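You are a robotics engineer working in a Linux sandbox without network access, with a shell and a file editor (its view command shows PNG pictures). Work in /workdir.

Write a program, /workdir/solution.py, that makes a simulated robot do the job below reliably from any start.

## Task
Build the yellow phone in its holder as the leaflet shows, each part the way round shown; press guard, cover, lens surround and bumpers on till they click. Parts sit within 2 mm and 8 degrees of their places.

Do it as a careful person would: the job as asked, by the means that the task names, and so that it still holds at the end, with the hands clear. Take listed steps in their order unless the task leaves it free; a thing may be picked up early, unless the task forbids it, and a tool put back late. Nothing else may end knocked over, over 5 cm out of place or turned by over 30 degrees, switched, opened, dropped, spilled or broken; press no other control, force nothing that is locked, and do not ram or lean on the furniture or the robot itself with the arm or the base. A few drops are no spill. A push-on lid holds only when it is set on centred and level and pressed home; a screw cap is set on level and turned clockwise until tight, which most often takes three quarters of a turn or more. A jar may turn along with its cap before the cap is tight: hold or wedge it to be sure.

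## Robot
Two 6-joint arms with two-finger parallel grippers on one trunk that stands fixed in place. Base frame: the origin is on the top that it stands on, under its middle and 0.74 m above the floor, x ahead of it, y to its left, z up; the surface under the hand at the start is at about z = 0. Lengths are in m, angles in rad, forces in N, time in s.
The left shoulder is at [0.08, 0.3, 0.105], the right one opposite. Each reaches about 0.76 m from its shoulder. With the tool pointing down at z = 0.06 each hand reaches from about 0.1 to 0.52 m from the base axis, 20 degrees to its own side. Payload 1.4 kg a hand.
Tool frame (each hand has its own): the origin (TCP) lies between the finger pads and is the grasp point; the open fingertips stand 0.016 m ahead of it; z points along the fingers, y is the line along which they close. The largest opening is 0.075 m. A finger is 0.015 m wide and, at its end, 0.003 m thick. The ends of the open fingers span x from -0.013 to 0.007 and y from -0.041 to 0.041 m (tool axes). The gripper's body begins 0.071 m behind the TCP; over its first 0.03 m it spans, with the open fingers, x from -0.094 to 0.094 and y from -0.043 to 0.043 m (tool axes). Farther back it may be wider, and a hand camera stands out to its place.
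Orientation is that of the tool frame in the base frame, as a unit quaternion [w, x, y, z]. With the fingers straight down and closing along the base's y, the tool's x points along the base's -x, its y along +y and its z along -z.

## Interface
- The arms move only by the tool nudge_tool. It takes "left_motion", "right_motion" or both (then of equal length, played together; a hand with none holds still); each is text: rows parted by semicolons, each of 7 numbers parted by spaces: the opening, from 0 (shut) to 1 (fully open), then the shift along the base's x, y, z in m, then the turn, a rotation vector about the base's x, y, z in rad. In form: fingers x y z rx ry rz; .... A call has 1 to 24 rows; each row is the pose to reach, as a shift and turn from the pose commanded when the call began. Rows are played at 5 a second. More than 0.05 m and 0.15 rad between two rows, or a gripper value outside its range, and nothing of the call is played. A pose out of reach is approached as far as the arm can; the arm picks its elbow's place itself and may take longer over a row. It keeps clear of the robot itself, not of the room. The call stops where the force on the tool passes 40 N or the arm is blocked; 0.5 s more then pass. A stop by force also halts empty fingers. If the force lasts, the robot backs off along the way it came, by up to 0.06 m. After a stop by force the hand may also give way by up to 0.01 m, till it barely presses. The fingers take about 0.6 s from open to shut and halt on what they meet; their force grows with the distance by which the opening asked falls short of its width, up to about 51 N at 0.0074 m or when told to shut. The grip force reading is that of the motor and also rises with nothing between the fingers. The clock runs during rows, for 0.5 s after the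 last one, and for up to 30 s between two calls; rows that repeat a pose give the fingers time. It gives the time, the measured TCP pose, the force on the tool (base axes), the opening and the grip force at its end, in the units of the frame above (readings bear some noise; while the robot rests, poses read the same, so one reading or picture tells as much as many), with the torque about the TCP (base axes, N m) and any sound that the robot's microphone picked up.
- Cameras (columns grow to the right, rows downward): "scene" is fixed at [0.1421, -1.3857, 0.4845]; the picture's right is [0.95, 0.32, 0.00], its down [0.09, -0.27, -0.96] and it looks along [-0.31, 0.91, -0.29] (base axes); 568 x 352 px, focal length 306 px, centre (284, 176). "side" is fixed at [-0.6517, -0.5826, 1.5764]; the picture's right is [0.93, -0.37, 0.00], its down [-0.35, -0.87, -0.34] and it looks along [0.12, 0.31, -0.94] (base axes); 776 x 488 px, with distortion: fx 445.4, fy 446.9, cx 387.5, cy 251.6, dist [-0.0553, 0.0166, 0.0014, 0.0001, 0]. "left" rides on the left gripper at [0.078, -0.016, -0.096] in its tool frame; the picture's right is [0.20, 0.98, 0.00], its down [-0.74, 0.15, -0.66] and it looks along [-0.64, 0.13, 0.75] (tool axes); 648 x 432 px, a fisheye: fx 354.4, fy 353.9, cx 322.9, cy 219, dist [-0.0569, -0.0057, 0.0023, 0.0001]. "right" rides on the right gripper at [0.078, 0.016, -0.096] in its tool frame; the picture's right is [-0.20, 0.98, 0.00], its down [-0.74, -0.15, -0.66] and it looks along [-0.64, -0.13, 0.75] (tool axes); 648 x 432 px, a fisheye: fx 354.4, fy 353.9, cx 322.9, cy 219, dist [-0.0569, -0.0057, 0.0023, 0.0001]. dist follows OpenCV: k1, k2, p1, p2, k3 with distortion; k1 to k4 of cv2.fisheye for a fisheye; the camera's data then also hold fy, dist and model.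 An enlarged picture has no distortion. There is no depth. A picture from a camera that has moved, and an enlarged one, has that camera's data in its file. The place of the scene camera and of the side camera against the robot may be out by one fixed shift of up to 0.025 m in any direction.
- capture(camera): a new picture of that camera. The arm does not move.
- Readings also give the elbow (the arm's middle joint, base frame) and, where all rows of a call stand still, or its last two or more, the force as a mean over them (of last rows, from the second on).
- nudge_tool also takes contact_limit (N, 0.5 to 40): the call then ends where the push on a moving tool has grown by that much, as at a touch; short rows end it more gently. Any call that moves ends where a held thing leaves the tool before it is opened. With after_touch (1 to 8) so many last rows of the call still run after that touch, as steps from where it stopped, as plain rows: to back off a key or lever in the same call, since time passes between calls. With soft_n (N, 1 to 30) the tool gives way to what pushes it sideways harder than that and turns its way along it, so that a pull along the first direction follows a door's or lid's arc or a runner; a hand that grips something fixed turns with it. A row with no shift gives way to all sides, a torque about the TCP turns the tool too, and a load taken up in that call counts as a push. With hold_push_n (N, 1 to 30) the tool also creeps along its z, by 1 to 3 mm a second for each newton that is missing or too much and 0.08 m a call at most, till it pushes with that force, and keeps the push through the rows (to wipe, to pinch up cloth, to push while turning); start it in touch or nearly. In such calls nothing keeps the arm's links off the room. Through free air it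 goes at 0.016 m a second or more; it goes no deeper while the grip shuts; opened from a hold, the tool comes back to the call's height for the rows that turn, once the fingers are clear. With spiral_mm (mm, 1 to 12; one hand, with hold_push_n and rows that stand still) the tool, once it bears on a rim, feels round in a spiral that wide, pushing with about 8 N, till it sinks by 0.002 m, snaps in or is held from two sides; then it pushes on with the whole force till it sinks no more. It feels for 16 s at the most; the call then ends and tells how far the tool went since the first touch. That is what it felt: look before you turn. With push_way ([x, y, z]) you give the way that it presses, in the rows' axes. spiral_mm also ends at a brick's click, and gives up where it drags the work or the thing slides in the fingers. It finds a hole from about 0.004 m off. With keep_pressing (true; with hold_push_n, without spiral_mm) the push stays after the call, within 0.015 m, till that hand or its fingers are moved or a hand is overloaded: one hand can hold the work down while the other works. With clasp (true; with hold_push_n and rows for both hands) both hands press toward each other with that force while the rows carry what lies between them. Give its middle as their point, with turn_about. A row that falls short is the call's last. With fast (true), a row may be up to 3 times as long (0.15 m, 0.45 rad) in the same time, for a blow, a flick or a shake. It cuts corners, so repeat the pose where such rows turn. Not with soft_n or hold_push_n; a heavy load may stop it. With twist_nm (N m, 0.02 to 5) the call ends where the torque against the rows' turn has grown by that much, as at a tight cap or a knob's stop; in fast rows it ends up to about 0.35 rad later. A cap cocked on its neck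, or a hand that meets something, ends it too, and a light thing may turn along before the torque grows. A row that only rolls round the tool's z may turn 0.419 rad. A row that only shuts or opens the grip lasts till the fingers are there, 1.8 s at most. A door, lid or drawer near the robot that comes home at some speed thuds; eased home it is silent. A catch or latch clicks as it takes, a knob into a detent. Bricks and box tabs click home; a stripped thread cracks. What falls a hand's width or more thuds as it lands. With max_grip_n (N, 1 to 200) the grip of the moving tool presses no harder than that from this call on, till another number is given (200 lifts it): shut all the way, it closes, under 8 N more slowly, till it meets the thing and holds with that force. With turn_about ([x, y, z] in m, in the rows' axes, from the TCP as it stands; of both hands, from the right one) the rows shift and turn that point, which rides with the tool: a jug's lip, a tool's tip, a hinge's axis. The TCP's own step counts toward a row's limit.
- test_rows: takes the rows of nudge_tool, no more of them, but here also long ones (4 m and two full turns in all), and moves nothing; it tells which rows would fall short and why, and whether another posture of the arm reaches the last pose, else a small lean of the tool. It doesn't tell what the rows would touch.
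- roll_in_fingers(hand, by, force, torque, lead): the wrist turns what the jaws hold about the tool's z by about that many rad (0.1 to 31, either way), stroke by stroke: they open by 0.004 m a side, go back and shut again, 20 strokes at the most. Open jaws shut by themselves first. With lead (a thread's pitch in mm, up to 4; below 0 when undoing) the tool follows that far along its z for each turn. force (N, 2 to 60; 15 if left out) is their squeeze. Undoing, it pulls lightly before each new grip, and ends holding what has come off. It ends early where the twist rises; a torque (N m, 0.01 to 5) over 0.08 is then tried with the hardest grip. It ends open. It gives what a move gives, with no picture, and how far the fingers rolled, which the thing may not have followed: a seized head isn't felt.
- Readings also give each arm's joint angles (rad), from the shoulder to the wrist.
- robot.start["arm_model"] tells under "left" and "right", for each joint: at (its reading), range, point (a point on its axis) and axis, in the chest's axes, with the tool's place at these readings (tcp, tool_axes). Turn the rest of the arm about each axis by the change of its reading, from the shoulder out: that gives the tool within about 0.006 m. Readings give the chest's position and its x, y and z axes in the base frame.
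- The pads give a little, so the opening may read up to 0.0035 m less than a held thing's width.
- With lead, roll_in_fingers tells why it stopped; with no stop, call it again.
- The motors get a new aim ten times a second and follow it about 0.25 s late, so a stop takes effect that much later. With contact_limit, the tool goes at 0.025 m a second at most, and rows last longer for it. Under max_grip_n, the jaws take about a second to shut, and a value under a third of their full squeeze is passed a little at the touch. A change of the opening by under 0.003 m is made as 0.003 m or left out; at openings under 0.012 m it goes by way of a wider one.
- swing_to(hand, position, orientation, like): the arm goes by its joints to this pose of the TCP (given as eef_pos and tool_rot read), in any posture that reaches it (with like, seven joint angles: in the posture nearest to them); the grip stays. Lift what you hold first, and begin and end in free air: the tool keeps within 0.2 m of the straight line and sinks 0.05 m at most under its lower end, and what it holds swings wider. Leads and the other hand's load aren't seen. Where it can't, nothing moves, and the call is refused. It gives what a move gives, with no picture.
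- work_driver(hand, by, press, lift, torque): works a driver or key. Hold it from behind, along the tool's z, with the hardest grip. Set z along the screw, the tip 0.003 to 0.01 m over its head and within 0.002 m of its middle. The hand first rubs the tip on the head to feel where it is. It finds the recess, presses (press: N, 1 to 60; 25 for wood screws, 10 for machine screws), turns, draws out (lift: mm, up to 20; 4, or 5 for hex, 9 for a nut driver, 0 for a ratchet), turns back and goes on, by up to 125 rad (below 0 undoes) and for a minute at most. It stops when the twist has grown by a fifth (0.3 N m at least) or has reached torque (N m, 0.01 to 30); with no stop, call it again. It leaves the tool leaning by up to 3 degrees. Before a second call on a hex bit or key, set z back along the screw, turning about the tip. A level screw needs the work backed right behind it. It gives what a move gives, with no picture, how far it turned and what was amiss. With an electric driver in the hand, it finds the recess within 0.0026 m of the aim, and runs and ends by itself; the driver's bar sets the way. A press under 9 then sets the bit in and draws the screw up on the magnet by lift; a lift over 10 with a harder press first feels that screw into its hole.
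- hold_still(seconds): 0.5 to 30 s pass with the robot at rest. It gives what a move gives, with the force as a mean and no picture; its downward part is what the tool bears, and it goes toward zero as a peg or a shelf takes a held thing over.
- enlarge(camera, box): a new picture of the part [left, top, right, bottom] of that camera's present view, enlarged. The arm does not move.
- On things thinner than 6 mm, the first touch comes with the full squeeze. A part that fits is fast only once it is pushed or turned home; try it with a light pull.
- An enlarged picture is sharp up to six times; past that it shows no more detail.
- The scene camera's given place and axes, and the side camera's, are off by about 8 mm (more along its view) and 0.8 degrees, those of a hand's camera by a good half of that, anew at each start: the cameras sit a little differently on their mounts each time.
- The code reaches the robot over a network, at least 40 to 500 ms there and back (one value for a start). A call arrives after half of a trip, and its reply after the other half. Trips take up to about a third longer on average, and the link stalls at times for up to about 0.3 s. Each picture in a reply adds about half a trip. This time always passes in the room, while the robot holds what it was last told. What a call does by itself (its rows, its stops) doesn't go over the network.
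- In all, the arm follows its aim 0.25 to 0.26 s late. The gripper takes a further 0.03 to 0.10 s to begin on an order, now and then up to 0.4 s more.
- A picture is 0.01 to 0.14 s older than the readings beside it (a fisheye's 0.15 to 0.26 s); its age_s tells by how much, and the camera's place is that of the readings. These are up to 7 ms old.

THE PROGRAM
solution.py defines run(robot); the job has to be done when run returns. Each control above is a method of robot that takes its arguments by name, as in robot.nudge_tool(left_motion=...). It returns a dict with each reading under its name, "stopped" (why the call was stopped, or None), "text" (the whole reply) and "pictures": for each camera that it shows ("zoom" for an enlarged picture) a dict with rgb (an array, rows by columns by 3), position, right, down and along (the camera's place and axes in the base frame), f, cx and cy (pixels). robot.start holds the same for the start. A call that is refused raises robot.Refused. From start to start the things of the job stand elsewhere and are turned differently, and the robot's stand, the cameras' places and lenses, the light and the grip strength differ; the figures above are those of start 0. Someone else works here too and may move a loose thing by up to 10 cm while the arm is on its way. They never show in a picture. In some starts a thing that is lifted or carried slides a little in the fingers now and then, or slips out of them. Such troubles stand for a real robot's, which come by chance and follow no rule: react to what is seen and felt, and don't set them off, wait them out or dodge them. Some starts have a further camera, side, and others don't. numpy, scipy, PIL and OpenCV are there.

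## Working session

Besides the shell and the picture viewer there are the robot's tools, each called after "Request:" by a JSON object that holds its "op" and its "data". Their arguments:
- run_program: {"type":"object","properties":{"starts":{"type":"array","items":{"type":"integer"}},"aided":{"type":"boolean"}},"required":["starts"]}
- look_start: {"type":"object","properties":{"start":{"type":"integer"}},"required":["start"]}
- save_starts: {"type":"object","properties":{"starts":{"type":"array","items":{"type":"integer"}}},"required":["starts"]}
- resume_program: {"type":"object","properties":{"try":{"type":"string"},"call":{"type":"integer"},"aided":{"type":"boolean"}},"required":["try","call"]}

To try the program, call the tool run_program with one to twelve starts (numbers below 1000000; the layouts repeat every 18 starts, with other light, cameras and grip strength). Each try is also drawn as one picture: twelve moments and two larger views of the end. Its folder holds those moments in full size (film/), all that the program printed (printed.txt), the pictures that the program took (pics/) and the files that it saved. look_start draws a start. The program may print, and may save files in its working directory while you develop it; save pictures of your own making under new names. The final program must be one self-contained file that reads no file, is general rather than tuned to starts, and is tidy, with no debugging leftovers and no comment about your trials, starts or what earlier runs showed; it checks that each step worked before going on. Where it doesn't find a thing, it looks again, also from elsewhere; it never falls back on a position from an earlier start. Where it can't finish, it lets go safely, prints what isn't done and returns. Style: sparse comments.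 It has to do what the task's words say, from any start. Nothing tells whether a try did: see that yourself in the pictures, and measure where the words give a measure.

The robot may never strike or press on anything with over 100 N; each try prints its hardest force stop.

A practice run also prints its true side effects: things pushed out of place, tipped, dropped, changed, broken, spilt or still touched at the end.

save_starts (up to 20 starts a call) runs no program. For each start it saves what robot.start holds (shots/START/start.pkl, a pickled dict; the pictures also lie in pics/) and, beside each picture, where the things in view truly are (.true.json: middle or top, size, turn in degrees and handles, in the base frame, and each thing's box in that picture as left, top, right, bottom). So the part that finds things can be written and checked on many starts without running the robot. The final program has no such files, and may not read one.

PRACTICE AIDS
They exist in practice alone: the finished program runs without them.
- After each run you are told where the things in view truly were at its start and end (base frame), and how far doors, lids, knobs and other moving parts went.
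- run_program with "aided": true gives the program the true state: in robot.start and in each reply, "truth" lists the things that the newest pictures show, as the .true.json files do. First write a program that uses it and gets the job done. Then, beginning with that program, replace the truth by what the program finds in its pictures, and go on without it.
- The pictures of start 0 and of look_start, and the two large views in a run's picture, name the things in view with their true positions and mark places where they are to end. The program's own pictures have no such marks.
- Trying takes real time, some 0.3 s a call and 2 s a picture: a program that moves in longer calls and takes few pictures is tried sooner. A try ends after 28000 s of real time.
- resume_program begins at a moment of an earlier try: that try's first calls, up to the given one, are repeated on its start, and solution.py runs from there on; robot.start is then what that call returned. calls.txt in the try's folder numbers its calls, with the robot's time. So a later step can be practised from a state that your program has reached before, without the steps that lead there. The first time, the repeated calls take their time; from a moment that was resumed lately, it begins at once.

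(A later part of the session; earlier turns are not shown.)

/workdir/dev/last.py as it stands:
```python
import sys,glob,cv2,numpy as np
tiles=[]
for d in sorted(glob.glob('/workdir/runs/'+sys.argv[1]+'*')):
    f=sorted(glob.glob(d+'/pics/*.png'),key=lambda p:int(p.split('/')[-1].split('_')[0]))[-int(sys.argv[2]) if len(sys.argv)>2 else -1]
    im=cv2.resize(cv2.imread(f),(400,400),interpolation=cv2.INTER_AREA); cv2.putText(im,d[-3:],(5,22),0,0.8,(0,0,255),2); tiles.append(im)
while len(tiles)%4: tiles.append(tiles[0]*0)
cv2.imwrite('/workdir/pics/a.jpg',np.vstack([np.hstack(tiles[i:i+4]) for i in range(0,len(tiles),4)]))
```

Request:
{"op": "run_program", "data": {"starts": [248,249,250,251,252,253,254,255,256,257,258,259]}}

```text
start 248: the program ran to its end; ended at 2614 s after 1212 calls; force stops 0; side effects: none; picture: runs/051_start248/film.png
truly, at the start (base frame, m): large camera module middle [0.398, 0.255, 0.004], turned 67.0 degrees; blue camera module middle [0.467, 0.218, 0.013], turned -49.0 degrees; selfie camera module middle [0.481, 0.011, 0.012], turned 93.0 degrees; black loudspeaker middle [0.5, -0.158, 0.008], turned -160.0 degrees; green port board middle [0.315, -0.18, 0.018], turned -90.0 degrees; green logic board middle [0.4, 0.125, 0.018], turned -90.0 degrees; orange-banded battery middle [0.415, -0.15, 0.013], turned -90.0 degrees; white board guard middle [0.4, 0.195, 0.018], turned -90.0 degrees; ribbed back cover middle [0.43, -0.01, 0.019], turned -90.0 degrees; silver lens surround middle [0.415, -0.225, 0.018], turned -90.0 degrees; orange corner bumper middle [0.268, 0.099, 0.012], turned -47.0 degrees; orange corner bumper middle [0.248, -0.281, 0.003], turned 94.0 degrees; orange corner bumper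 middle [0.269, -0.315, 0.003], turned -25.0 degrees; yellow polishing cloth middle [0.408, -0.439, 0.016], its own corners [[0.403, -0.442, 0.001], [0.362, -0.531, 0.002], [0.423, -0.547, 0.009], [0.488, -0.322, 0.003]], 36% lying open; purple screen cloth middle [0.417, 0.458, 0.014], its own corners [[0.31, 0.502, 0.009], [0.326, 0.479, 0.001], [0.496, 0.434, 0.001], [0.491, 0.54, 0.001]], 36% lying open; grey work board middle [0.37, -0.275, -0.156], turned -90.0 degrees
truly, at the end (base frame, m): selfie camera module middle [0.342, 0.047, 0.016], turned 89.0 degrees; red earpiece middle [0.298, 0.047, 0.016], turned -90.0 degrees; vibration motor middle [0.302, -0.064, 0.016], turned -90.0 degrees; black loudspeaker middle [0.34, -0.064, 0.017], turned -90.0 degrees; green port board middle [0.321, -0.063, 0.015], turned -90.0 degrees; green logic board middle [0.32, 0.024, 0.015], turned -90.0 degrees; orange-banded battery middle [0.321, -0.021, 0.017], turned -89.0 degrees; white board guard middle [0.32, 0.024, 0.019], turned -90.0 degrees; ribbed back cover middle [0.32, -0.01, 0.024], turned -90.0 degrees; orange corner bumper middle [0.344, 0.05, 0.028], turned 121.0 degrees; orange corner bumper middle [0.344, -0.07, 0.028], turned 142.0 degrees; orange corner bumper middle [0.297, 0.05, 0.028], turned -134.0 degrees; orange corner bumper middle [0.297, -0.07, 0.028], turned -153.0 degrees; yellow polishing cloth middle [0.408, -0.439, 0.016], its own corners [[0.403, -0.442, 0.001], [0.362, -0.531, 0.002], [0.423, -0.547, 0.009], [0.488, -0.322, 0.003]], 36% lying open; purple screen cloth middle [0.417, 0.458, 0.014], its own corners [[0.31, 0.502, 0.009], [0.326, 0.479, 0.001], [0.496, 0.434, 0.001], [0.491, 0.54, 0.001]], 36% lying open; blue pressure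 bar middle [0.435, -0.528, -0.151], turned -90.0 degrees
loudspeaker: the fingers did not get hold of the loudspeaker
loudspeaker: the loudspeaker is not as it was
battery: it slipped out of the fingers

start 249: the program ran to its end; ended at 2060 s after 1023 calls; force stops 0; side effects: none; picture: runs/051_start249/film.png
truly, at the start (base frame, m): large camera module middle [0.512, 0.241, 0.013], turned 150.0 degrees; blue camera module middle [0.378, 0.345, 0.006], turned -7.0 degrees; selfie camera module middle [0.501, 0.321, 0.012], turned 63.0 degrees; black loudspeaker middle [0.436, -0.078, 0.013], turned -162.0 degrees; green port board middle [0.365, -0.08, 0.018], turned -90.0 degrees; green logic board middle [0.45, 0.225, 0.018], turned -90.0 degrees; orange-banded battery middle [0.522, -0.054, 0.013], turned -167.0 degrees; white board guard middle [0.45, 0.295, 0.018], turned -90.0 degrees; ribbed back cover middle [0.48, 0.09, 0.019], turned -90.0 degrees; silver lens surround middle [0.465, -0.125, 0.018], turned -90.0 degrees; orange corner bumper middle [0.293, 0.102, 0.012], turned -60.0 degrees; orange corner bumper middle [0.321, -0.036, 0.012], turned -117.0 degrees; orange corner bumper middle [0.321, -0.19, 0.003], turned 115.0 degrees; orange corner bumper middle [0.224, -0.203, 0.003], turned -145.0 degrees; yellow polishing cloth middle [0.458, -0.339, 0.016], its own corners [[0.453, -0.342, 0.001], [0.412, -0.431, 0.002], [0.473, -0.447, 0.009], [0.538, -0.222, 0.003]], 36% lying open; yellow phone frame middle [0.37, 0.09, 0.016], turned -90.0 degrees
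truly, at the end (base frame, m): large camera module middle [0.378, 0.148, 0.017], turned 180.0 degrees; red earpiece middle [0.348, 0.148, 0.016], turned -90.0 degrees; vibration motor middle [0.351, 0.037, 0.016], turned 90.0 degrees; black loudspeaker middle [0.39, 0.037, 0.017], turned -90.0 degrees; green port board middle [0.371, 0.037, 0.015], turned -90.0 degrees; green logic board middle [0.371, 0.125, 0.015], turned -90.0 degrees; orange-banded battery middle [0.371, 0.08, 0.017], turned -90.0 degrees; white board guard middle [0.37, 0.125, 0.019], turned -90.0 degrees; ribbed back cover middle [0.37, 0.09, 0.024], turned -90.0 degrees; silver lens surround middle [0.371, 0.147, 0.027], turned -90.0 degrees; orange corner bumper middle [0.394, 0.15, 0.028], turned 43.0 degrees; orange corner bumper middle [0.347, 0.15, 0.028], turned -1.0 degrees; orange corner bumper middle [0.394, 0.03, 0.028], turned 82.0 degrees; orange corner bumper middle [0.346, 0.03, 0.028], turned 75.0 degrees; yellow polishing cloth middle [0.458, -0.339, 0.016], its own corners [[0.453, -0.342, 0.001], [0.412, -0.431, 0.002], [0.473, -0.447, 0.009], [0.538, -0.222, 0.003]], 36% lying open; purple screen cloth middle [0.467, 0.558, 0.014], its own corners [[0.36, 0.602, 0.009], [0.376, 0.579, 0.001], [0.546, 0.534, 0.001], [0.541, 0.64, 0.001]], 36% lying open
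large camera: it slipped out of the fingers

start 250: the program ran to its end; ended at 3652 s after 1457 calls; force stops 0; side effects: none; picture: runs/051_start250/film.png
truly, at the start (base frame, m): large camera module middle [0.544, -0.142, 0.01], turned -59.0 degrees; blue camera module middle [0.562, -0.109, 0.004], turned 168.0 degrees; selfie camera module middle [0.514, 0.109, 0.012], turned 18.0 degrees; vibration motor middle [0.296, -0.212, 0.012], turned -147.0 degrees; black loudspeaker middle [0.414, -0.301, 0.013], turned 48.0 degrees; green port board middle [0.365, -0.28, 0.018], turned -90.0 degrees; green logic board middle [0.45, 0.025, 0.018], turned -90.0 degrees; orange-banded battery middle [0.496, -0.272, 0.013], turned 180.0 degrees; white board guard middle [0.45, 0.095, 0.018], turned -90.0 degrees; ribbed back cover middle [0.48, -0.11, 0.019], turned -90.0 degrees; silver lens surround middle [0.465, -0.325, 0.018], turned -90.0 degrees; orange corner bumper middle [0.235, -0.261, 0.012], turned -32.0 degrees; orange corner bumper middle [0.261, -0.234, 0.012], turned -132.0 degrees; purple screen cloth middle [0.467, 0.358, 0.014], its own corners [[0.36, 0.402, 0.009], [0.376, 0.379, 0.001], [0.546, 0.334, 0.001], [0.541, 0.44, 0.001]], 36% lying open; yellow phone frame middle [0.37, -0.11, 0.016], turned -90.0 degrees; blue work board middle [0.38, -0.11, 0.009], turned -90.0 degrees
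truly, at the end (base frame, m): large camera module middle [0.378, -0.053, 0.017], turned -1.0 degrees; blue camera module middle [0.362, -0.053, 0.017], turned -91.0 degrees; vibration motor middle [0.351, -0.163, 0.016], turned -91.0 degrees; green port board middle [0.369, -0.164, 0.015], turned -91.0 degrees; green logic board middle [0.371, -0.076, 0.015], turned -91.0 degrees; orange-banded battery middle [0.37, -0.121, 0.017], turned -91.0 degrees; white board guard middle [0.37, -0.076, 0.019], turned -90.0 degrees; ribbed back cover middle [0.37, -0.11, 0.024], turned -91.0 degrees; orange corner bumper middle [0.346, -0.17, 0.028], turned -57.0 degrees; orange corner bumper middle [0.393, -0.17, 0.028], turned 65.0 degrees; orange corner bumper middle [0.347, -0.05, 0.028], turned 33.0 degrees; orange corner bumper middle [0.394, -0.05, 0.028], turned -108.0 degrees; yellow polishing cloth middle [0.458, -0.539, 0.016], its own corners [[0.453, -0.542, 0.001], [0.412, -0.631, 0.002], [0.473, -0.647, 0.009], [0.538, -0.422, 0.003]], 36% lying open; purple screen cloth middle [0.467, 0.358, 0.014], its own corners [[0.36, 0.402, 0.009], [0.376, 0.379, 0.001], [0.546, 0.334, 0.001], [0.541, 0.44, 0.001]], 36% lying open; blue pressure bar middle [0.355, -0.573, -0.151], turned -90.0 degrees; grey work board middle [0.42, -0.375, -0.156], turned -90.0 degrees
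vibration motor: the vibration motor is not as it was

start 251: the program ran to its end; ended at 2960 s after 1295 calls; force stops 0; side effects: none; picture: runs/051_start251/film.png
truly, at the start (base frame, m): blue camera module middle [0.454, 0.369, 0.004], turned -12.0 degrees; selfie camera module middle [0.514, 0.32, 0.012], turned -2.0 degrees; black loudspeaker middle [0.414, -0.091, 0.013], turned 29.0 degrees; green port board middle [0.365, -0.08, 0.018], turned -90.0 degrees; green logic board middle [0.45, 0.225, 0.018], turned -90.0 degrees; orange-banded battery middle [0.504, -0.061, 0.013], turned -95.0 degrees; white board guard middle [0.45, 0.295, 0.018], turned -90.0 degrees; ribbed back cover middle [0.48, 0.09, 0.019], turned -90.0 degrees; silver lens surround middle [0.465, -0.125, 0.018], turned -90.0 degrees; orange corner bumper middle [0.255, -0.175, 0.003], turned -14.0 degrees; yellow polishing cloth middle [0.458, -0.339, 0.016], its own corners [[0.453, -0.342, 0.001], [0.412, -0.431, 0.002], [0.473, -0.447, 0.009], [0.538, -0.222, 0.003]], 36% lying open; yellow phone frame middle [0.37, 0.09, 0.016], turned -90.0 degrees; blue work board middle [0.38, 0.09, 0.009], turned -90.0 degrees; blue pressure bar middle [0.355, -0.373, -0.151], turned -90.0 degrees; purple screen cloth middle [0.467, 0.558, 0.014], its own corners [[0.36, 0.602, 0.009], [0.376, 0.579, 0.001], [0.546, 0.534, 0.001], [0.541, 0.64, 0.001]], 36% lying open; blue pressure bar middle [0.485, -0.373, -0.151], turned -90.0 degrees
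truly, at the end (base frame, m): large camera module middle [0.378, 0.147, 0.017], turned 90.0 degrees; red earpiece middle [0.349, 0.148, 0.016], turned 90.0 degrees; vibration motor middle [0.352, 0.037, 0.016], turned 90.0 degrees; black loudspeaker middle [0.39, 0.037, 0.017], turned 90.0 degrees; green port board middle [0.371, 0.037, 0.015], turned -90.0 degrees; green logic board middle [0.371, 0.125, 0.015], turned -90.0 degrees; orange-banded battery middle [0.371, 0.08, 0.017], turned -90.0 degrees; white board guard middle [0.37, 0.125, 0.019], turned -90.0 degrees; ribbed back cover middle [0.37, 0.09, 0.024], turned -90.0 degrees; orange corner bumper middle [0.394, 0.15, 0.028], turned -104.0 degrees; orange corner bumper middle [0.394, 0.03, 0.028], turned 179.0 degrees; orange corner bumper middle [0.347, 0.03, 0.028], turned 96.0 degrees; yellow polishing cloth middle [0.458, -0.339, 0.016], its own corners [[0.453, -0.342, 0.001], [0.412, -0.431, 0.002], [0.473, -0.447, 0.009], [0.538, -0.222, 0.003]], 36% lying open; purple screen cloth middle [0.467, 0.558, 0.014], its own corners [[0.36, 0.602, 0.009], [0.376, 0.579, 0.001], [0.546, 0.534, 0.001], [0.541, 0.64, 0.001]], 36% lying open; blue pressure bar middle [0.355, -0.428, -0.151], turned -90.0 degrees; blue pressure bar middle [0.355, -0.373, -0.151], turned -90.0 degrees
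lens surround: the lens surround did not go home

start 252: the program ran to its end; ended at 2222 s after 1095 calls; force stops 0; side effects: none; picture: runs/051_start252/film.png
truly, at the start (base frame, m): large camera module middle [0.479, 0.233, 0.013], turned 152.0 degrees; blue camera module middle [0.427, 0.002, 0.013], turned 84.0 degrees; selfie camera module middle [0.53, 0.277, 0.003], turned -36.0 degrees; red earpiece middle [0.319, 0.161, 0.012], turned 174.0 degrees; vibration motor middle [0.291, 0.067, 0.012], turned -114.0 degrees; black loudspeaker middle [0.534, -0.156, 0.013], turned -79.0 degrees; green port board middle [0.365, -0.18, 0.018], turned -90.0 degrees; green logic board middle [0.45, 0.125, 0.018], turned -90.0 degrees; orange-banded battery middle [0.432, -0.13, 0.013], turned 103.0 degrees; white board guard middle [0.45, 0.195, 0.018], turned -90.0 degrees; ribbed back cover middle [0.48, -0.01, 0.019], turned -90.0 degrees; silver lens surround middle [0.465, -0.225, 0.018], turned -90.0 degrees; orange corner bumper middle [0.257, -0.075, 0.012], turned 71.0 degrees; orange corner bumper middle [0.245, -0.223, 0.012], turned 120.0 degrees; orange corner bumper middle [0.238, -0.299, 0.003], turned -180.0 degrees; yellow polishing cloth middle [0.458, -0.439, 0.016], its own corners [[0.453, -0.442, 0.001], [0.412, -0.531, 0.002], [0.473, -0.547, 0.009], [0.538, -0.322, 0.003]], 36% lying open
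truly, at the end (base frame, m): blue camera module middle [0.361, 0.047, 0.017], turned -179.0 degrees; red earpiece middle [0.348, 0.047, 0.016], turned 91.0 degrees; vibration motor middle [0.352, -0.064, 0.016], turned -89.0 degrees; black loudspeaker middle [0.39, -0.063, 0.017], turned 91.0 degrees; green port board middle [0.371, -0.064, 0.015], turned -89.0 degrees; green logic board middle [0.37, 0.024, 0.015], turned -89.0 degrees; orange-banded battery middle [0.371, -0.021, 0.017], turned -90.0 degrees; white board guard middle [0.37, 0.024, 0.019], turned -89.0 degrees; ribbed back cover middle [0.37, -0.01, 0.024], turned -89.0 degrees; orange corner bumper middle [0.394, -0.07, 0.028], turned -71.0 degrees; orange corner bumper middle [0.346, 0.05, 0.028], turned 175.0 degrees; orange corner bumper middle [0.347, -0.07, 0.028], turned -113.0 degrees; yellow polishing cloth middle [0.458, -0.439, 0.016], its own corners [[0.453, -0.442, 0.001], [0.412, -0.531, 0.002], [0.473, -0.547, 0.009], [0.538, -0.322, 0.003]], 36% lying open; purple screen cloth middle [0.467, 0.458, 0.014], its own corners [[0.36, 0.502, 0.009], [0.376, 0.479, 0.001], [0.546, 0.434, 0.001], [0.541, 0.54, 0.001]], 36% lying open; blue pressure bar middle [0.355, -0.473, -0.151], turned -90.0 degrees; blue pressure bar middle [0.355, -0.528, -0.151], turned -90.0 degrees

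start 253: the program ran to its end; ended at 2471 s after 1103 calls; force stops 0; side effects: none; picture: runs/051_start253/film.png
truly, at the start (base frame, m): large camera module middle [0.4, 0.332, 0.004], turned -129.0 degrees; blue camera module middle [0.272, 0.146, 0.013], turned -177.0 degrees; selfie camera module middle [0.282, 0.287, 0.012], turned -56.0 degrees; black loudspeaker middle [0.28, -0.092, 0.013], turned 127.0 degrees; green port board middle [0.265, -0.13, 0.018], turned -90.0 degrees; green logic board middle [0.35, 0.175, 0.018], turned -90.0 degrees; orange-banded battery middle [0.405, -0.108, 0.013], turned 104.0 degrees; white board guard middle [0.35, 0.245, 0.018], turned -90.0 degrees; ribbed back cover middle [0.38, 0.04, 0.019], turned -90.0 degrees; silver lens surround middle [0.365, -0.175, 0.018], turned -90.0 degrees; yellow polishing cloth middle [0.358, -0.389, 0.016], its own corners [[0.353, -0.392, 0.001], [0.312, -0.481, 0.002], [0.373, -0.497, 0.009], [0.438, -0.272, 0.003]], 36% lying open; purple screen cloth middle [0.367, 0.508, 0.014], its own corners [[0.26, 0.552, 0.009], [0.276, 0.529, 0.001], [0.446, 0.484, 0.001], [0.441, 0.59, 0.001]], 36% lying open; blue work board middle [0.28, 0.04, 0.009], turned -90.0 degrees; grey work board middle [0.32, -0.225, -0.156], turned -90.0 degrees; yellow phone frame middle [0.27, 0.04, 0.016], turned -90.0 degrees; phone building leaflet middle [0.555, 0.034, 0.133], turned -90.0 degrees
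truly, at the end (base frame, m): blue camera module middle [0.261, 0.097, 0.017], turned -180.0 degrees; red earpiece middle [0.248, 0.097, 0.016], turned 90.0 degrees; vibration motor middle [0.251, -0.014, 0.016], turned -90.0 degrees; black loudspeaker middle [0.289, -0.014, 0.017], turned -89.0 degrees; green port board middle [0.271, -0.015, 0.015], turned -90.0 degrees; green logic board middle [0.271, 0.074, 0.015], turned -90.0 degrees; orange-banded battery middle [0.27, 0.029, 0.017], turned -89.0 degrees; white board guard middle [0.27, 0.074, 0.019], turned -91.0 degrees; ribbed back cover middle [0.27, 0.04, 0.024], turned -90.0 degrees; orange corner bumper middle [0.293, 0.1, 0.028], turned 59.0 degrees; orange corner bumper middle [0.247, -0.02, 0.028], turned 168.0 degrees; orange corner bumper middle [0.294, -0.02, 0.028], turned 101.0 degrees; orange corner bumper middle [0.246, 0.1, 0.028], turned -98.0 degrees; yellow polishing cloth middle [0.358, -0.389, 0.016], its own corners [[0.353, -0.392, 0.001], [0.312, -0.481, 0.002], [0.373, -0.497, 0.009], [0.438, -0.272, 0.003]], 36% lying open; purple screen cloth middle [0.367, 0.508, 0.014], its own corners [[0.26, 0.552, 0.009], [0.276, 0.529, 0.001], [0.446, 0.484, 0.001], [0.441, 0.59, 0.001]], 36% lying open; blue pressure bar middle [0.255, -0.478, -0.151], turned -90.0 degrees
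port board: it slipped out of the fingers
battery: it slipped out of the fingers

start 254: the program ran to its end; ended at 2565 s after 1182 calls; force stops 0; side effects: none; picture: runs/051_start254/film.png
truly, at the start (base frame, m): large camera module middle [0.538, 0.107, 0.013], turned -72.0 degrees; blue camera module middle [0.442, 0.282, 0.004], turned -109.0 degrees; selfie camera module middle [0.417, 0.133, 0.012], turned -47.0 degrees; black loudspeaker middle [0.365, -0.125, 0.013], turned -90.0 degrees; green port board middle [0.365, -0.18, 0.018], turned -90.0 degrees; green logic board middle [0.45, 0.125, 0.018], turned -90.0 degrees; orange-banded battery middle [0.445, -0.144, 0.013], turned 111.0 degrees; white board guard middle [0.45, 0.195, 0.018], turned -90.0 degrees; ribbed back cover middle [0.48, -0.01, 0.019], turned -90.0 degrees; silver lens surround middle [0.465, -0.225, 0.018], turned -90.0 degrees; orange corner bumper middle [0.329, 0.14, 0.012], turned 42.0 degrees; orange corner bumper middle [0.252, -0.298, 0.003], turned 143.0 degrees; orange corner bumper middle [0.288, -0.143, 0.012], turned 71.0 degrees; yellow polishing cloth middle [0.458, -0.439, 0.016], its own corners [[0.453, -0.442, 0.001], [0.412, -0.531, 0.002], [0.473, -0.547, 0.009], [0.538, -0.322, 0.003]], 36% lying open; purple screen cloth middle [0.467, 0.458, 0.014], its own corners [[0.36, 0.502, 0.009], [0.376, 0.479, 0.001], [0.546, 0.434, 0.001], [0.541, 0.54, 0.001]], 36% lying open; grey work board middle [0.42, -0.275, -0.156], turned -90.0 degrees
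truly, at the end (base frame, m): large camera module middle [0.377, 0.048, 0.017], turned -180.0 degrees; selfie camera module middle [0.393, 0.047, 0.016], turned 0.0 degrees; red earpiece middle [0.348, 0.047, 0.016], turned -88.0 degrees; vibration motor middle [0.352, -0.063, 0.016], turned -90.0 degrees; black loudspeaker middle [0.39, -0.063, 0.017], turned -90.0 degrees; green port board middle [0.37, -0.063, 0.015], turned -90.0 degrees; green logic board middle [0.37, 0.025, 0.015], turned -90.0 degrees; orange-banded battery middle [0.37, -0.02, 0.017], turned -90.0 degrees; white board guard middle [0.37, 0.025, 0.019], turned -90.0 degrees; ribbed back cover middle [0.37, -0.01, 0.024], turned -90.0 degrees; silver lens surround middle [0.37, 0.047, 0.027], turned -90.0 degrees; orange corner bumper middle [0.394, 0.05, 0.028], turned -177.0 degrees; orange corner bumper middle [0.394, -0.07, 0.028], turned 78.0 degrees; orange corner bumper middle [0.347, -0.07, 0.028], turned -98.0 degrees; orange corner bumper middle [0.347, 0.05, 0.028], turned 166.0 degrees; yellow polishing cloth middle [0.458, -0.439, 0.016], its own corners [[0.453, -0.442, 0.001], [0.412, -0.531, 0.002], [0.473, -0.547, 0.009], [0.538, -0.322, 0.003]], 36% lying open
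blue camera: the blue camera is not as it was

start 255: the program ran to its end; ended at 2819 s after 1292 calls; force stops 0; side effects: none; picture: runs/051_start255/film.png
truly, at the start (base frame, m): large camera module middle [0.36, 0.065, 0.013], turned -90.0 degrees; blue camera module middle [0.464, 0.228, 0.004], turned 72.0 degrees; selfie camera module middle [0.505, 0.081, 0.012], turned 88.0 degrees; vibration motor middle [0.335, 0.04, 0.012], turned 90.0 degrees; black loudspeaker middle [0.525, -0.153, 0.013], turned -158.0 degrees; green port board middle [0.365, -0.23, 0.018], turned -90.0 degrees; green logic board middle [0.45, 0.075, 0.018], turned -90.0 degrees; orange-banded battery middle [0.465, -0.2, 0.013], turned -90.0 degrees; white board guard middle [0.45, 0.145, 0.018], turned -90.0 degrees; ribbed back cover middle [0.48, -0.06, 0.019], turned -90.0 degrees; silver lens surround middle [0.465, -0.275, 0.018], turned -90.0 degrees; orange corner bumper middle [0.331, -0.227, 0.012], turned 164.0 degrees; orange corner bumper middle [0.268, -0.319, 0.003], turned 122.0 degrees; orange corner bumper middle [0.306, -0.36, 0.003], turned 13.0 degrees; purple screen cloth middle [0.467, 0.408, 0.014], its own corners [[0.36, 0.452, 0.009], [0.376, 0.429, 0.001], [0.546, 0.384, 0.001], [0.541, 0.49, 0.001]], 36% lying open; yellow polishing cloth middle [0.458, -0.489, 0.016], its own corners [[0.453, -0.492, 0.001], [0.412, -0.581, 0.002], [0.473, -0.597, 0.009], [0.538, -0.372, 0.003]], 36% lying open
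truly, at the end (base frame, m): large camera module middle [0.378, -0.002, 0.017], turned -180.0 degrees; selfie camera module middle [0.393, -0.003, 0.016], turned 91.0 degrees; red earpiece middle [0.348, -0.002, 0.016], turned -90.0 degrees; vibration motor middle [0.352, -0.113, 0.016], turned 90.0 degrees; black loudspeaker middle [0.39, -0.113, 0.017], turned -90.0 degrees; green port board middle [0.371, -0.113, 0.015], turned -90.0 degrees; green logic board middle [0.371, -0.025, 0.015], turned -90.0 degrees; orange-banded battery middle [0.371, -0.07, 0.017], turned -90.0 degrees; white board guard middle [0.37, -0.025, 0.019], turned -88.0 degrees; ribbed back cover middle [0.37, -0.06, 0.024], turned -90.0 degrees; orange corner bumper middle [0.394, 0.0, 0.028], turned -64.0 degrees; orange corner bumper middle [0.394, -0.12, 0.028], turned 10.0 degrees; orange corner bumper middle [0.347, -0.12, 0.028], turned 9.0 degrees; yellow polishing cloth middle [0.458, -0.489, 0.016], its own corners [[0.453, -0.492, 0.001], [0.412, -0.581, 0.002], [0.473, -0.597, 0.009], [0.538, -0.372, 0.003]], 36% lying open; purple screen cloth middle [0.467, 0.408, 0.014], its own corners [[0.36, 0.452, 0.009], [0.376, 0.429, 0.001], [0.546, 0.384, 0.001], [0.541, 0.49, 0.001]], 36% lying open; blue pressure bar middle [0.355, -0.523, -0.151], turned -90.0 degrees
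battery: it slipped out of the fingers

start 256: the program ran to its end; ended at 3190 s after 1211 calls; force stops 0; side effects: none; picture: runs/051_start256/film.png
truly, at the start (base frame, m): large camera module middle [0.449, 0.305, 0.004], turned -44.0 degrees; blue camera module middle [0.404, 0.347, 0.004], turned -132.0 degrees; selfie camera module middle [0.503, 0.114, 0.003], turned -163.0 degrees; red earpiece middle [0.275, 0.21, 0.012], turned -16.0 degrees; black loudspeaker middle [0.302, -0.083, 0.013], turned 175.0 degrees; green port board middle [0.315, -0.13, 0.018], turned -90.0 degrees; green logic board middle [0.4, 0.175, 0.018], turned -90.0 degrees; orange-banded battery middle [0.469, -0.08, 0.013], turned 163.0 degrees; white board guard middle [0.4, 0.245, 0.018], turned -90.0 degrees; ribbed back cover middle [0.43, 0.04, 0.019], turned -90.0 degrees; silver lens surround middle [0.415, -0.175, 0.018], turned -90.0 degrees; yellow polishing cloth middle [0.408, -0.389, 0.016], its own corners [[0.403, -0.392, 0.001], [0.362, -0.481, 0.002], [0.423, -0.497, 0.009], [0.488, -0.272, 0.003]], 36% lying open; purple screen cloth middle [0.417, 0.508, 0.014], its own corners [[0.31, 0.552, 0.009], [0.326, 0.529, 0.001], [0.496, 0.484, 0.001], [0.491, 0.59, 0.001]], 36% lying open; yellow phone frame middle [0.32, 0.04, 0.016], turned -90.0 degrees; blue work board middle [0.33, 0.04, 0.009], turned -90.0 degrees; grey work board middle [0.37, -0.225, -0.156], turned -90.0 degrees
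truly, at the end (base frame, m): selfie camera module middle [0.343, 0.097, 0.016], turned 180.0 degrees; red earpiece middle [0.298, 0.098, 0.016], turned -90.0 degrees; vibration motor middle [0.301, -0.013, 0.016], turned 90.0 degrees; black loudspeaker middle [0.34, -0.013, 0.017], turned -90.0 degrees; green port board middle [0.32, -0.013, 0.015], turned -90.0 degrees; green logic board middle [0.321, 0.075, 0.015], turned -90.0 degrees; orange-banded battery middle [0.321, 0.03, 0.017], turned -90.0 degrees; white board guard middle [0.32, 0.075, 0.019], turned -90.0 degrees; ribbed back cover middle [0.32, 0.04, 0.024], turned -90.0 degrees; orange corner bumper middle [0.297, 0.1, 0.028], turned 69.0 degrees; orange corner bumper middle [0.344, -0.02, 0.028], turned 63.0 degrees; orange corner bumper middle [0.297, -0.02, 0.028], turned 84.0 degrees; orange corner bumper middle [0.344, 0.1, 0.028], turned -91.0 degrees; yellow polishing cloth middle [0.408, -0.389, 0.016], its own corners [[0.403, -0.392, 0.001], [0.362, -0.481, 0.002], [0.423, -0.497, 0.009], [0.488, -0.272, 0.003]], 36% lying open; purple screen cloth middle [0.417, 0.508, 0.014], its own corners [[0.31, 0.552, 0.009], [0.326, 0.529, 0.001], [0.496, 0.484, 0.001], [0.491, 0.59, 0.001]], 36% lying open; grey work board middle [0.37, -0.225, -0.156], turned -90.0 degrees

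start 257: the program ran to its end; ended at 2181 s after 1072 calls; force stops 0; side effects: none; picture: runs/051_start257/film.png
truly, at the start (base frame, m): large camera module middle [0.426, 0.083, 0.013], turned -142.0 degrees; blue camera module middle [0.488, 0.162, 0.013], turned 93.0 degrees; selfie camera module middle [0.441, 0.234, 0.012], turned 107.0 degrees; vibration motor middle [0.291, 0.087, 0.012], turned -156.0 degrees; black loudspeaker middle [0.526, -0.193, 0.013], turned -130.0 degrees; green port board middle [0.365, -0.18, 0.018], turned -90.0 degrees; green logic board middle [0.45, 0.125, 0.018], turned -90.0 degrees; orange-banded battery middle [0.416, -0.165, 0.013], turned -84.0 degrees; white board guard middle [0.45, 0.195, 0.018], turned -90.0 degrees; ribbed back cover middle [0.48, -0.01, 0.019], turned -90.0 degrees; silver lens surround middle [0.465, -0.225, 0.018], turned -90.0 degrees; orange corner bumper middle [0.321, 0.14, 0.012], turned -48.0 degrees; orange corner bumper middle [0.277, -0.274, 0.003], turned -162.0 degrees; orange corner bumper middle [0.307, -0.144, 0.012], turned 16.0 degrees; yellow polishing cloth middle [0.458, -0.439, 0.016], its own corners [[0.453, -0.442, 0.001], [0.412, -0.531, 0.002], [0.473, -0.547, 0.009], [0.538, -0.322, 0.003]], 36% lying open; purple screen cloth middle [0.467, 0.458, 0.014], its own corners [[0.36, 0.502, 0.009], [0.376, 0.479, 0.001], [0.546, 0.434, 0.001], [0.541, 0.54, 0.001]], 36% lying open
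truly, at the end (base frame, m): large camera module middle [0.377, 0.047, 0.017], turned -180.0 degrees; red earpiece middle [0.348, 0.047, 0.016], turned -90.0 degrees; vibration motor middle [0.351, -0.064, 0.016], turned -90.0 degrees; black loudspeaker middle [0.389, -0.064, 0.017], turned -90.0 degrees; green port board middle [0.37, -0.064, 0.015], turned -90.0 degrees; green logic board middle [0.37, 0.024, 0.015], turned -90.0 degrees; orange-banded battery middle [0.37, -0.021, 0.017], turned -90.0 degrees; white board guard middle [0.37, 0.024, 0.019], turned -90.0 degrees; ribbed back cover middle [0.37, -0.01, 0.024], turned -90.0 degrees; orange corner bumper middle [0.393, 0.05, 0.028], turned -5.0 degrees; orange corner bumper middle [0.347, -0.07, 0.028], turned 29.0 degrees; orange corner bumper middle [0.346, 0.05, 0.028], turned 96.0 degrees; orange corner bumper middle [0.394, -0.07, 0.028], turned -110.0 degrees; yellow polishing cloth middle [0.458, -0.439, 0.016], its own corners [[0.453, -0.442, 0.001], [0.412, -0.531, 0.002], [0.473, -0.547, 0.009], [0.538, -0.322, 0.003]], 36% lying open; purple screen cloth middle [0.467, 0.458, 0.014], its own corners [[0.36, 0.502, 0.009], [0.376, 0.479, 0.001], [0.546, 0.434, 0.001], [0.541, 0.54, 0.001]], 36% lying open; grey work board middle [0.42, -0.275, -0.156], turned -90.0 degrees
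large camera: the fingers did not get hold of the large camera

start 258: the program ran to its end; ended at 2339 s after 1181 calls; force stops 0; side effects: none; picture: runs/051_start258/film.png
truly, at the start (base frame, m): blue camera module middle [0.42, 0.248, 0.006], turned -152.0 degrees; selfie camera module middle [0.404, 0.085, 0.012], turned -110.0 degrees; black loudspeaker middle [0.527, -0.118, 0.013], turned 109.0 degrees; green port board middle [0.365, -0.18, 0.018], turned -90.0 degrees; green logic board middle [0.45, 0.125, 0.018], turned -90.0 degrees; orange-banded battery middle [0.436, -0.157, 0.013], turned 29.0 degrees; white board guard middle [0.45, 0.195, 0.018], turned -90.0 degrees; ribbed back cover middle [0.48, -0.01, 0.019], turned -90.0 degrees; silver lens surround middle [0.465, -0.225, 0.018], turned -90.0 degrees; orange corner bumper middle [0.25, -0.25, 0.012], turned 106.0 degrees; yellow polishing cloth middle [0.458, -0.439, 0.016], its own corners [[0.453, -0.442, 0.001], [0.412, -0.531, 0.002], [0.473, -0.547, 0.009], [0.538, -0.322, 0.003]], 36% lying open; purple screen cloth middle [0.467, 0.458, 0.014], its own corners [[0.36, 0.502, 0.009], [0.376, 0.479, 0.001], [0.546, 0.434, 0.001], [0.541, 0.54, 0.001]], 36% lying open; grey work board middle [0.42, -0.275, -0.156], turned -90.0 degrees; yellow phone frame middle [0.37, -0.01, 0.016], turned -90.0 degrees; blue work board middle [0.38, -0.01, 0.009], turned -90.0 degrees; phone building leaflet middle [0.672, 0.033, 0.133], turned -91.0 degrees
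truly, at the end (base frame, m): selfie camera module middle [0.394, 0.047, 0.016], turned -1.0 degrees; red earpiece middle [0.349, 0.048, 0.016], turned 89.0 degrees; black loudspeaker middle [0.388, -0.063, 0.017], turned 89.0 degrees; green port board middle [0.37, -0.063, 0.015], turned -91.0 degrees; green logic board middle [0.371, 0.025, 0.015], turned -91.0 degrees; orange-banded battery middle [0.37, -0.02, 0.017], turned -91.0 degrees; white board guard middle [0.37, 0.024, 0.019], turned -90.0 degrees; ribbed back cover middle [0.37, -0.01, 0.024], turned -91.0 degrees; orange corner bumper middle [0.394, 0.05, 0.028], turned 78.0 degrees; orange corner bumper middle [0.393, -0.07, 0.028], turned -57.0 degrees; orange corner bumper middle [0.346, -0.07, 0.028], turned 99.0 degrees; yellow polishing cloth middle [0.458, -0.439, 0.016], its own corners [[0.453, -0.442, 0.001], [0.412, -0.531, 0.002], [0.473, -0.547, 0.009], [0.538, -0.322, 0.003]], 36% lying open; purple screen cloth middle [0.467, 0.458, 0.014], its own corners [[0.36, 0.502, 0.009], [0.376, 0.479, 0.001], [0.546, 0.434, 0.001], [0.541, 0.54, 0.001]], 36% lying open; grey work board middle [0.42, -0.275, -0.156], turned -90.0 degrees

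start 259: the program ran to its end; ended at 3001 s after 1548 calls; force stops 1, the hardest at 40 N; side effects: none; picture: runs/051_start259/film.png
truly, at the start (base frame, m): large camera module middle [0.457, 0.186, 0.013], turned 172.0 degrees; selfie camera module middle [0.434, 0.091, 0.012], turned -7.0 degrees; vibration motor middle [0.291, 0.072, 0.012], turned -98.0 degrees; black loudspeaker middle [0.411, -0.102, 0.013], turned 129.0 degrees; green port board middle [0.365, -0.08, 0.018], turned -90.0 degrees; green logic board middle [0.45, 0.225, 0.018], turned -90.0 degrees; orange-banded battery middle [0.465, -0.05, 0.013], turned -90.0 degrees; white board guard middle [0.45, 0.295, 0.018], turned -90.0 degrees; ribbed back cover middle [0.48, 0.09, 0.019], turned -90.0 degrees; silver lens surround middle [0.465, -0.125, 0.018], turned -90.0 degrees; orange corner bumper middle [0.327, -0.071, 0.012], turned 14.0 degrees; orange corner bumper middle [0.311, -0.113, 0.012], turned -95.0 degrees; orange corner bumper middle [0.312, -0.24, 0.003], turned -75.0 degrees; yellow polishing cloth middle [0.458, -0.339, 0.016], its own corners [[0.453, -0.342, 0.001], [0.412, -0.431, 0.002], [0.473, -0.447, 0.009], [0.538, -0.222, 0.003]], 36% lying open; yellow phone frame middle [0.37, 0.09, 0.016], turned -90.0 degrees; blue work board middle [0.38, 0.09, 0.009], turned -90.0 degrees
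truly, at the end (base frame, m): large camera module middle [0.377, 0.147, 0.017], turned 0.0 degrees; blue camera module middle [0.361, 0.146, 0.017], turned 0.0 degrees; selfie camera module middle [0.392, 0.146, 0.016], turned -90.0 degrees; red earpiece middle [0.347, 0.147, 0.016], turned -89.0 degrees; vibration motor middle [0.291, 0.072, 0.012], turned -98.0 degrees; black loudspeaker middle [0.384, 0.036, 0.019], turned 90.0 degrees; green port board middle [0.369, 0.037, 0.015], turned -90.0 degrees; green logic board middle [0.369, 0.124, 0.015], turned -90.0 degrees; orange-banded battery middle [0.468, -0.049, 0.013], turned -90.0 degrees; white board guard middle [0.45, 0.295, 0.018], turned -90.0 degrees; ribbed back cover middle [0.48, 0.09, 0.019], turned -90.0 degrees; orange corner bumper middle [0.327, -0.071, 0.012], turned 14.0 degrees; orange corner bumper middle [0.311, -0.113, 0.012], turned -95.0 degrees; orange corner bumper middle [0.312, -0.24, 0.003], turned -75.0 degrees; yellow polishing cloth middle [0.458, -0.339, 0.016], its own corners [[0.453, -0.342, 0.001], [0.412, -0.431, 0.002], [0.473, -0.447, 0.009], [0.538, -0.222, 0.003]], 36% lying open; purple screen cloth middle [0.467, 0.558, 0.014], its own corners [[0.36, 0.602, 0.009], [0.376, 0.579, 0.001], [0.546, 0.534, 0.001], [0.541, 0.64, 0.001]], 36% lying open
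loudspeaker: the loudspeaker did not go home
loudspeaker: the fingers did not get hold of the loudspeaker
loudspeaker: the fingers did not get hold of the loudspeaker
loudspeaker: the fingers did not get hold of the loudspeaker
loudspeaker: the loudspeaker is not as it was
loudspeaker: the fingers did not get hold of the loudspeaker
Gave up: the loudspeaker was not found. Not built in: loudspeaker, vibration motor, guard, battery, cover, lens surround, bumper, bumper, bumper, bumper
```

```bash
cd /workdir; python3 dev/last.py 051 2; cat dev/sur.py dev/m245.py; ls runs/051_start259/pics | wc -l; grep -n -i -E 'stop|force' runs/051_start259/calls.txt | head; head -3 runs/051_start259/calls.txt | cut -c1-200
```

```text
import glob,cv2,numpy as np,os,sys
rows=[]
for s in sys.argv[2:]:
    d=f'runs/{sys.argv[1]}_start{s}'
    fs=sorted(glob.glob(d+'/pics/*_zoom.png'),key=lambda f:int(os.path.basename(f).split('_')[0]))[-75:]
    sc=[]
    for f in fs:
        im=cv2.imread(f); h=cv2.cvtColor(im,cv2.COLOR_BGR2HSV)
        yel=((h[...,0]>17)&(h[...,0]<32)&(h[...,1]>150)).mean()
        sc.append(yel)
    good=[f for f,y in zip(fs,sc) if y>0.012]
    pick=[good[int(i)] for i in np.linspace(0,len(good)-1,6)]
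    ims=[]
    for f in pick:
        im=cv2.resize(cv2.imread(f),(320,320)); cv2.putText(im,s+':'+os.path.basename(f).split('_')[0],(3,18),0,.6,(0,0,255),2); ims.append(im)
    rows.append(np.hstack(ims))
cv2.imwrite('pics/c.jpg',np.vstack(rows))
import glob,cv2,numpy as np,os,sys
d=sys.argv[1]; a=int(sys.argv[2]); b=int(sys.argv[3])
fs=sorted(glob.glob(d+'/pics/*_zoom.png'),key=lambda f:int(os.path.basename(f).split('_')[0]))
fs=[f for f in fs if a<=int(os.path.basename(f).split('_')[0])<=b]
print(len(fs))
ims=[]
for f in fs[:48]:
    im=cv2.resize(cv2.imread(f),(250,250)); cv2.putText(im,os.path.basename(f).split('_')[0],(3,18),0,.6,(0,0,255),2); ims.append(im)
while len(ims)%8: ims.append(np.zeros((250,250,3),np.uint8))
cv2.imwrite('pics/b.jpg',np.vstack([np.hstack(ims[i:i+8]) for i in range(0,len(ims),8)]))
876
1 1.9 s nudge_tool
2 3.9 s nudge_tool
3 4.1 s enlarge
```

View /workdir/pics/a.jpg

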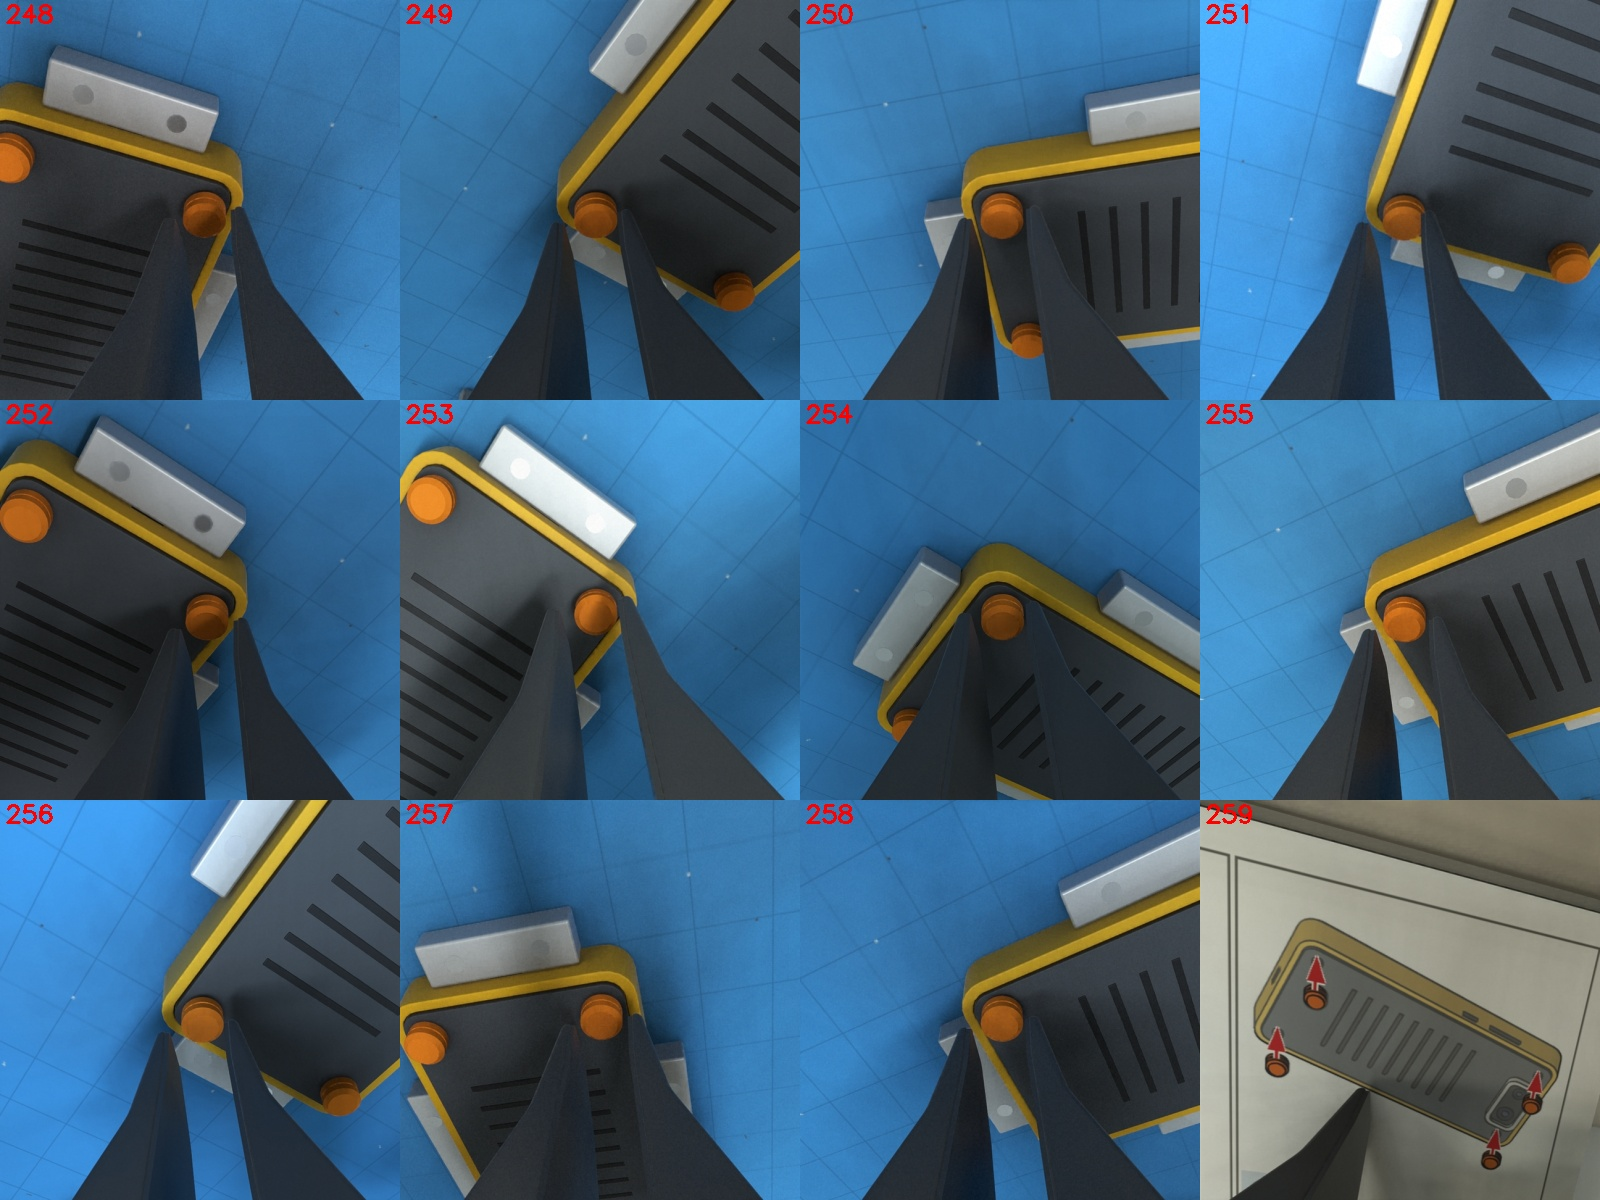

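```bash
cd /workdir; python3 dev/sur.py 051 248 250 251 252 253; cp pics/c.jpg pics/c1.jpg; python3 dev/sur.py 051 255 256 257 258; python3 - <<'E'
import glob,cv2,numpy as np,os
d='runs/051_start259'
fs=sorted(glob.glob(d+'/pics/*_zoom.png'),key=lambda f:int(os.path.basename(f).split('_')[0]))
print(len(fs),[os.path.basename(f).split('_')[0] for f in fs][100:200])
E
sed -n '500,1000p' runs/051_start259/calls.txt | awk '{print $1,$2,$4}' | grep -v nudge | tr '\n' ';' | cut -c1-2500
```

```text
421 ['478', '481', '488', '492', '499', '504', '510', '516', '518', '522', '527', '533', '541', '545', '550', '555', '563', '568', '572', '577', '580', '587', '592', '597', '603', '607', '613', '616', '619', '622', '626', '629', '633', '636', '639', '642', '645', '648', '651', '656', '662', '665', '668', '671', '677', '680', '684', '687', '691', '694', '702', '705', '708', '714', '717', '720', '727', '730', '733', '736', '741', '744', '747', '750', '758', '761', '764', '771', '775', '778', '781', '784', '787', '790', '793', '796', '799', '802', '811', '814', '817', '823', '826', '829', '832', '835', '838', '844', '847', '850', '854', '857', '860', '863', '867', '870', '873', '876', '879', '883']
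503 1015.1 enlarge;510 1023.7 enlarge;515 1039.7 enlarge;519 1049.1 enlarge;524 1065.0 enlarge;527 1073.2 enlarge;533 1090.1 enlarge;538 1106.0 enlarge;543 1121.8 enlarge;548 1137.7 enlarge;552 1142.7 enlarge;558 1149.7 enlarge;561 1156.1 enlarge;564 1163.0 enlarge;567 1169.3 enlarge;571 1183.1 enlarge;574 1191.1 enlarge;577 1199.7 enlarge;580 1206.5 enlarge;583 1213.2 enlarge;586 1222.3 enlarge;589 1229.5 enlarge;592 1234.7 enlarge;595 1242.6 enlarge;600 1256.4 enlarge;605 1269.6 enlarge;608 1275.5 enlarge;611 1281.2 enlarge;614 1287.1 enlarge;620 1304.7 enlarge;623 1310.7 enlarge;627 1320.2 enlarge;630 1326.2 enlarge;633 1331.9 enlarge;636 1337.8 enlarge;644 1348.7 enlarge;647 1353.9 enlarge;650 1361.6 enlarge;656 1374.2 enlarge;659 1379.6 enlarge;662 1385.6 enlarge;668 1402.7 enlarge;671 1408.3 enlarge;674 1413.8 enlarge;677 1419.6 enlarge;682 1432.8 enlarge;685 1438.8 enlarge;688 1444.4 enlarge;691 1450.1 enlarge;699 1460.9 enlarge;702 1465.9 enlarge;705 1473.4 enlarge;711 1489.2 enlarge;715 1498.5 enlarge;718 1504.4 enlarge;721 1510.0 enlarge;724 1516.0 enlarge;727 1521.7 enlarge;730 1527.6 enlarge;733 1533.1 enlarge;736 1538.8 enlarge;739 1544.8 enlarge;742 1550.7 enlarge;750 1560.6 enlarge;753 1565.7 enlarge;756 1573.2 enlarge;762 1587.0 enlarge;765 1592.3 enlarge;768 1598.1 enlarge;771 1603.6 enlarge;774 1609.4 enlarge;777 1615.2 enlarge;783 1622.1 enlarge;786 1627.1 enlarge;789 1634.6 enlarge;792 1640.2 enlarge;795 1645.5 enlarge;798 1652.7 enlarge;801 1660.8 enlarge;805 1668.3 enlarge;808 1673.2 enlarge;811 1678.7 enlarge;814 1686.3 enlarge;817 1692.1 enlarge;821 1697.9 enlarge;824 1702.5 enlarge;827 1705.9 enlarge;831 1713.9 enlarge;833 1716.9 enlarge;836 1721.0 enlarge;838 1723.4 enlarge;842 1730.9 enlarge;845 1734.0 enlarge;848 1737.7 enlarge;852 1745.7 enlarge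;854 1748.4 enlarge;858 1756.8 enlarge;862 1763.3 enlarge;865 1766.8 enlarge;868 1770.8 enlarge;872 1778.9 enlarge;876 1788.3 enlarge;880 1796.0 enlarge;883 1800.0 enlarge;887 1809.3 enlarge;890 1813.5 enlarge;893 1816.6 enlarge;896 1819.4 enlarge;900 1826.2 enlarge;904 1832.5 enlarge;907 1835.6 enlarge;911 1841.6 enlarge;914 1844.6 enlarge;918 1851.0 enlarge;921 1856.2 enlarge;925 1862.4 enlarge;928 1869.5 enlarge;931 1876.4 enlarge;934 1881.6 enlarge;937 1889.2 enlarge;940 1895.0 enlarge;943 1900.1 enlarge;946 1907.9 enlarge;950 1916.4 enlarge;953 1922.9 enlarge;956 1932.2 enlarge;959 1940.3 enlarge;962 1945.6 enlarge;965 1953.2 enlarge;970 1964.5 enlarge;975 1972.8 enlarge;978 1977.9 
```

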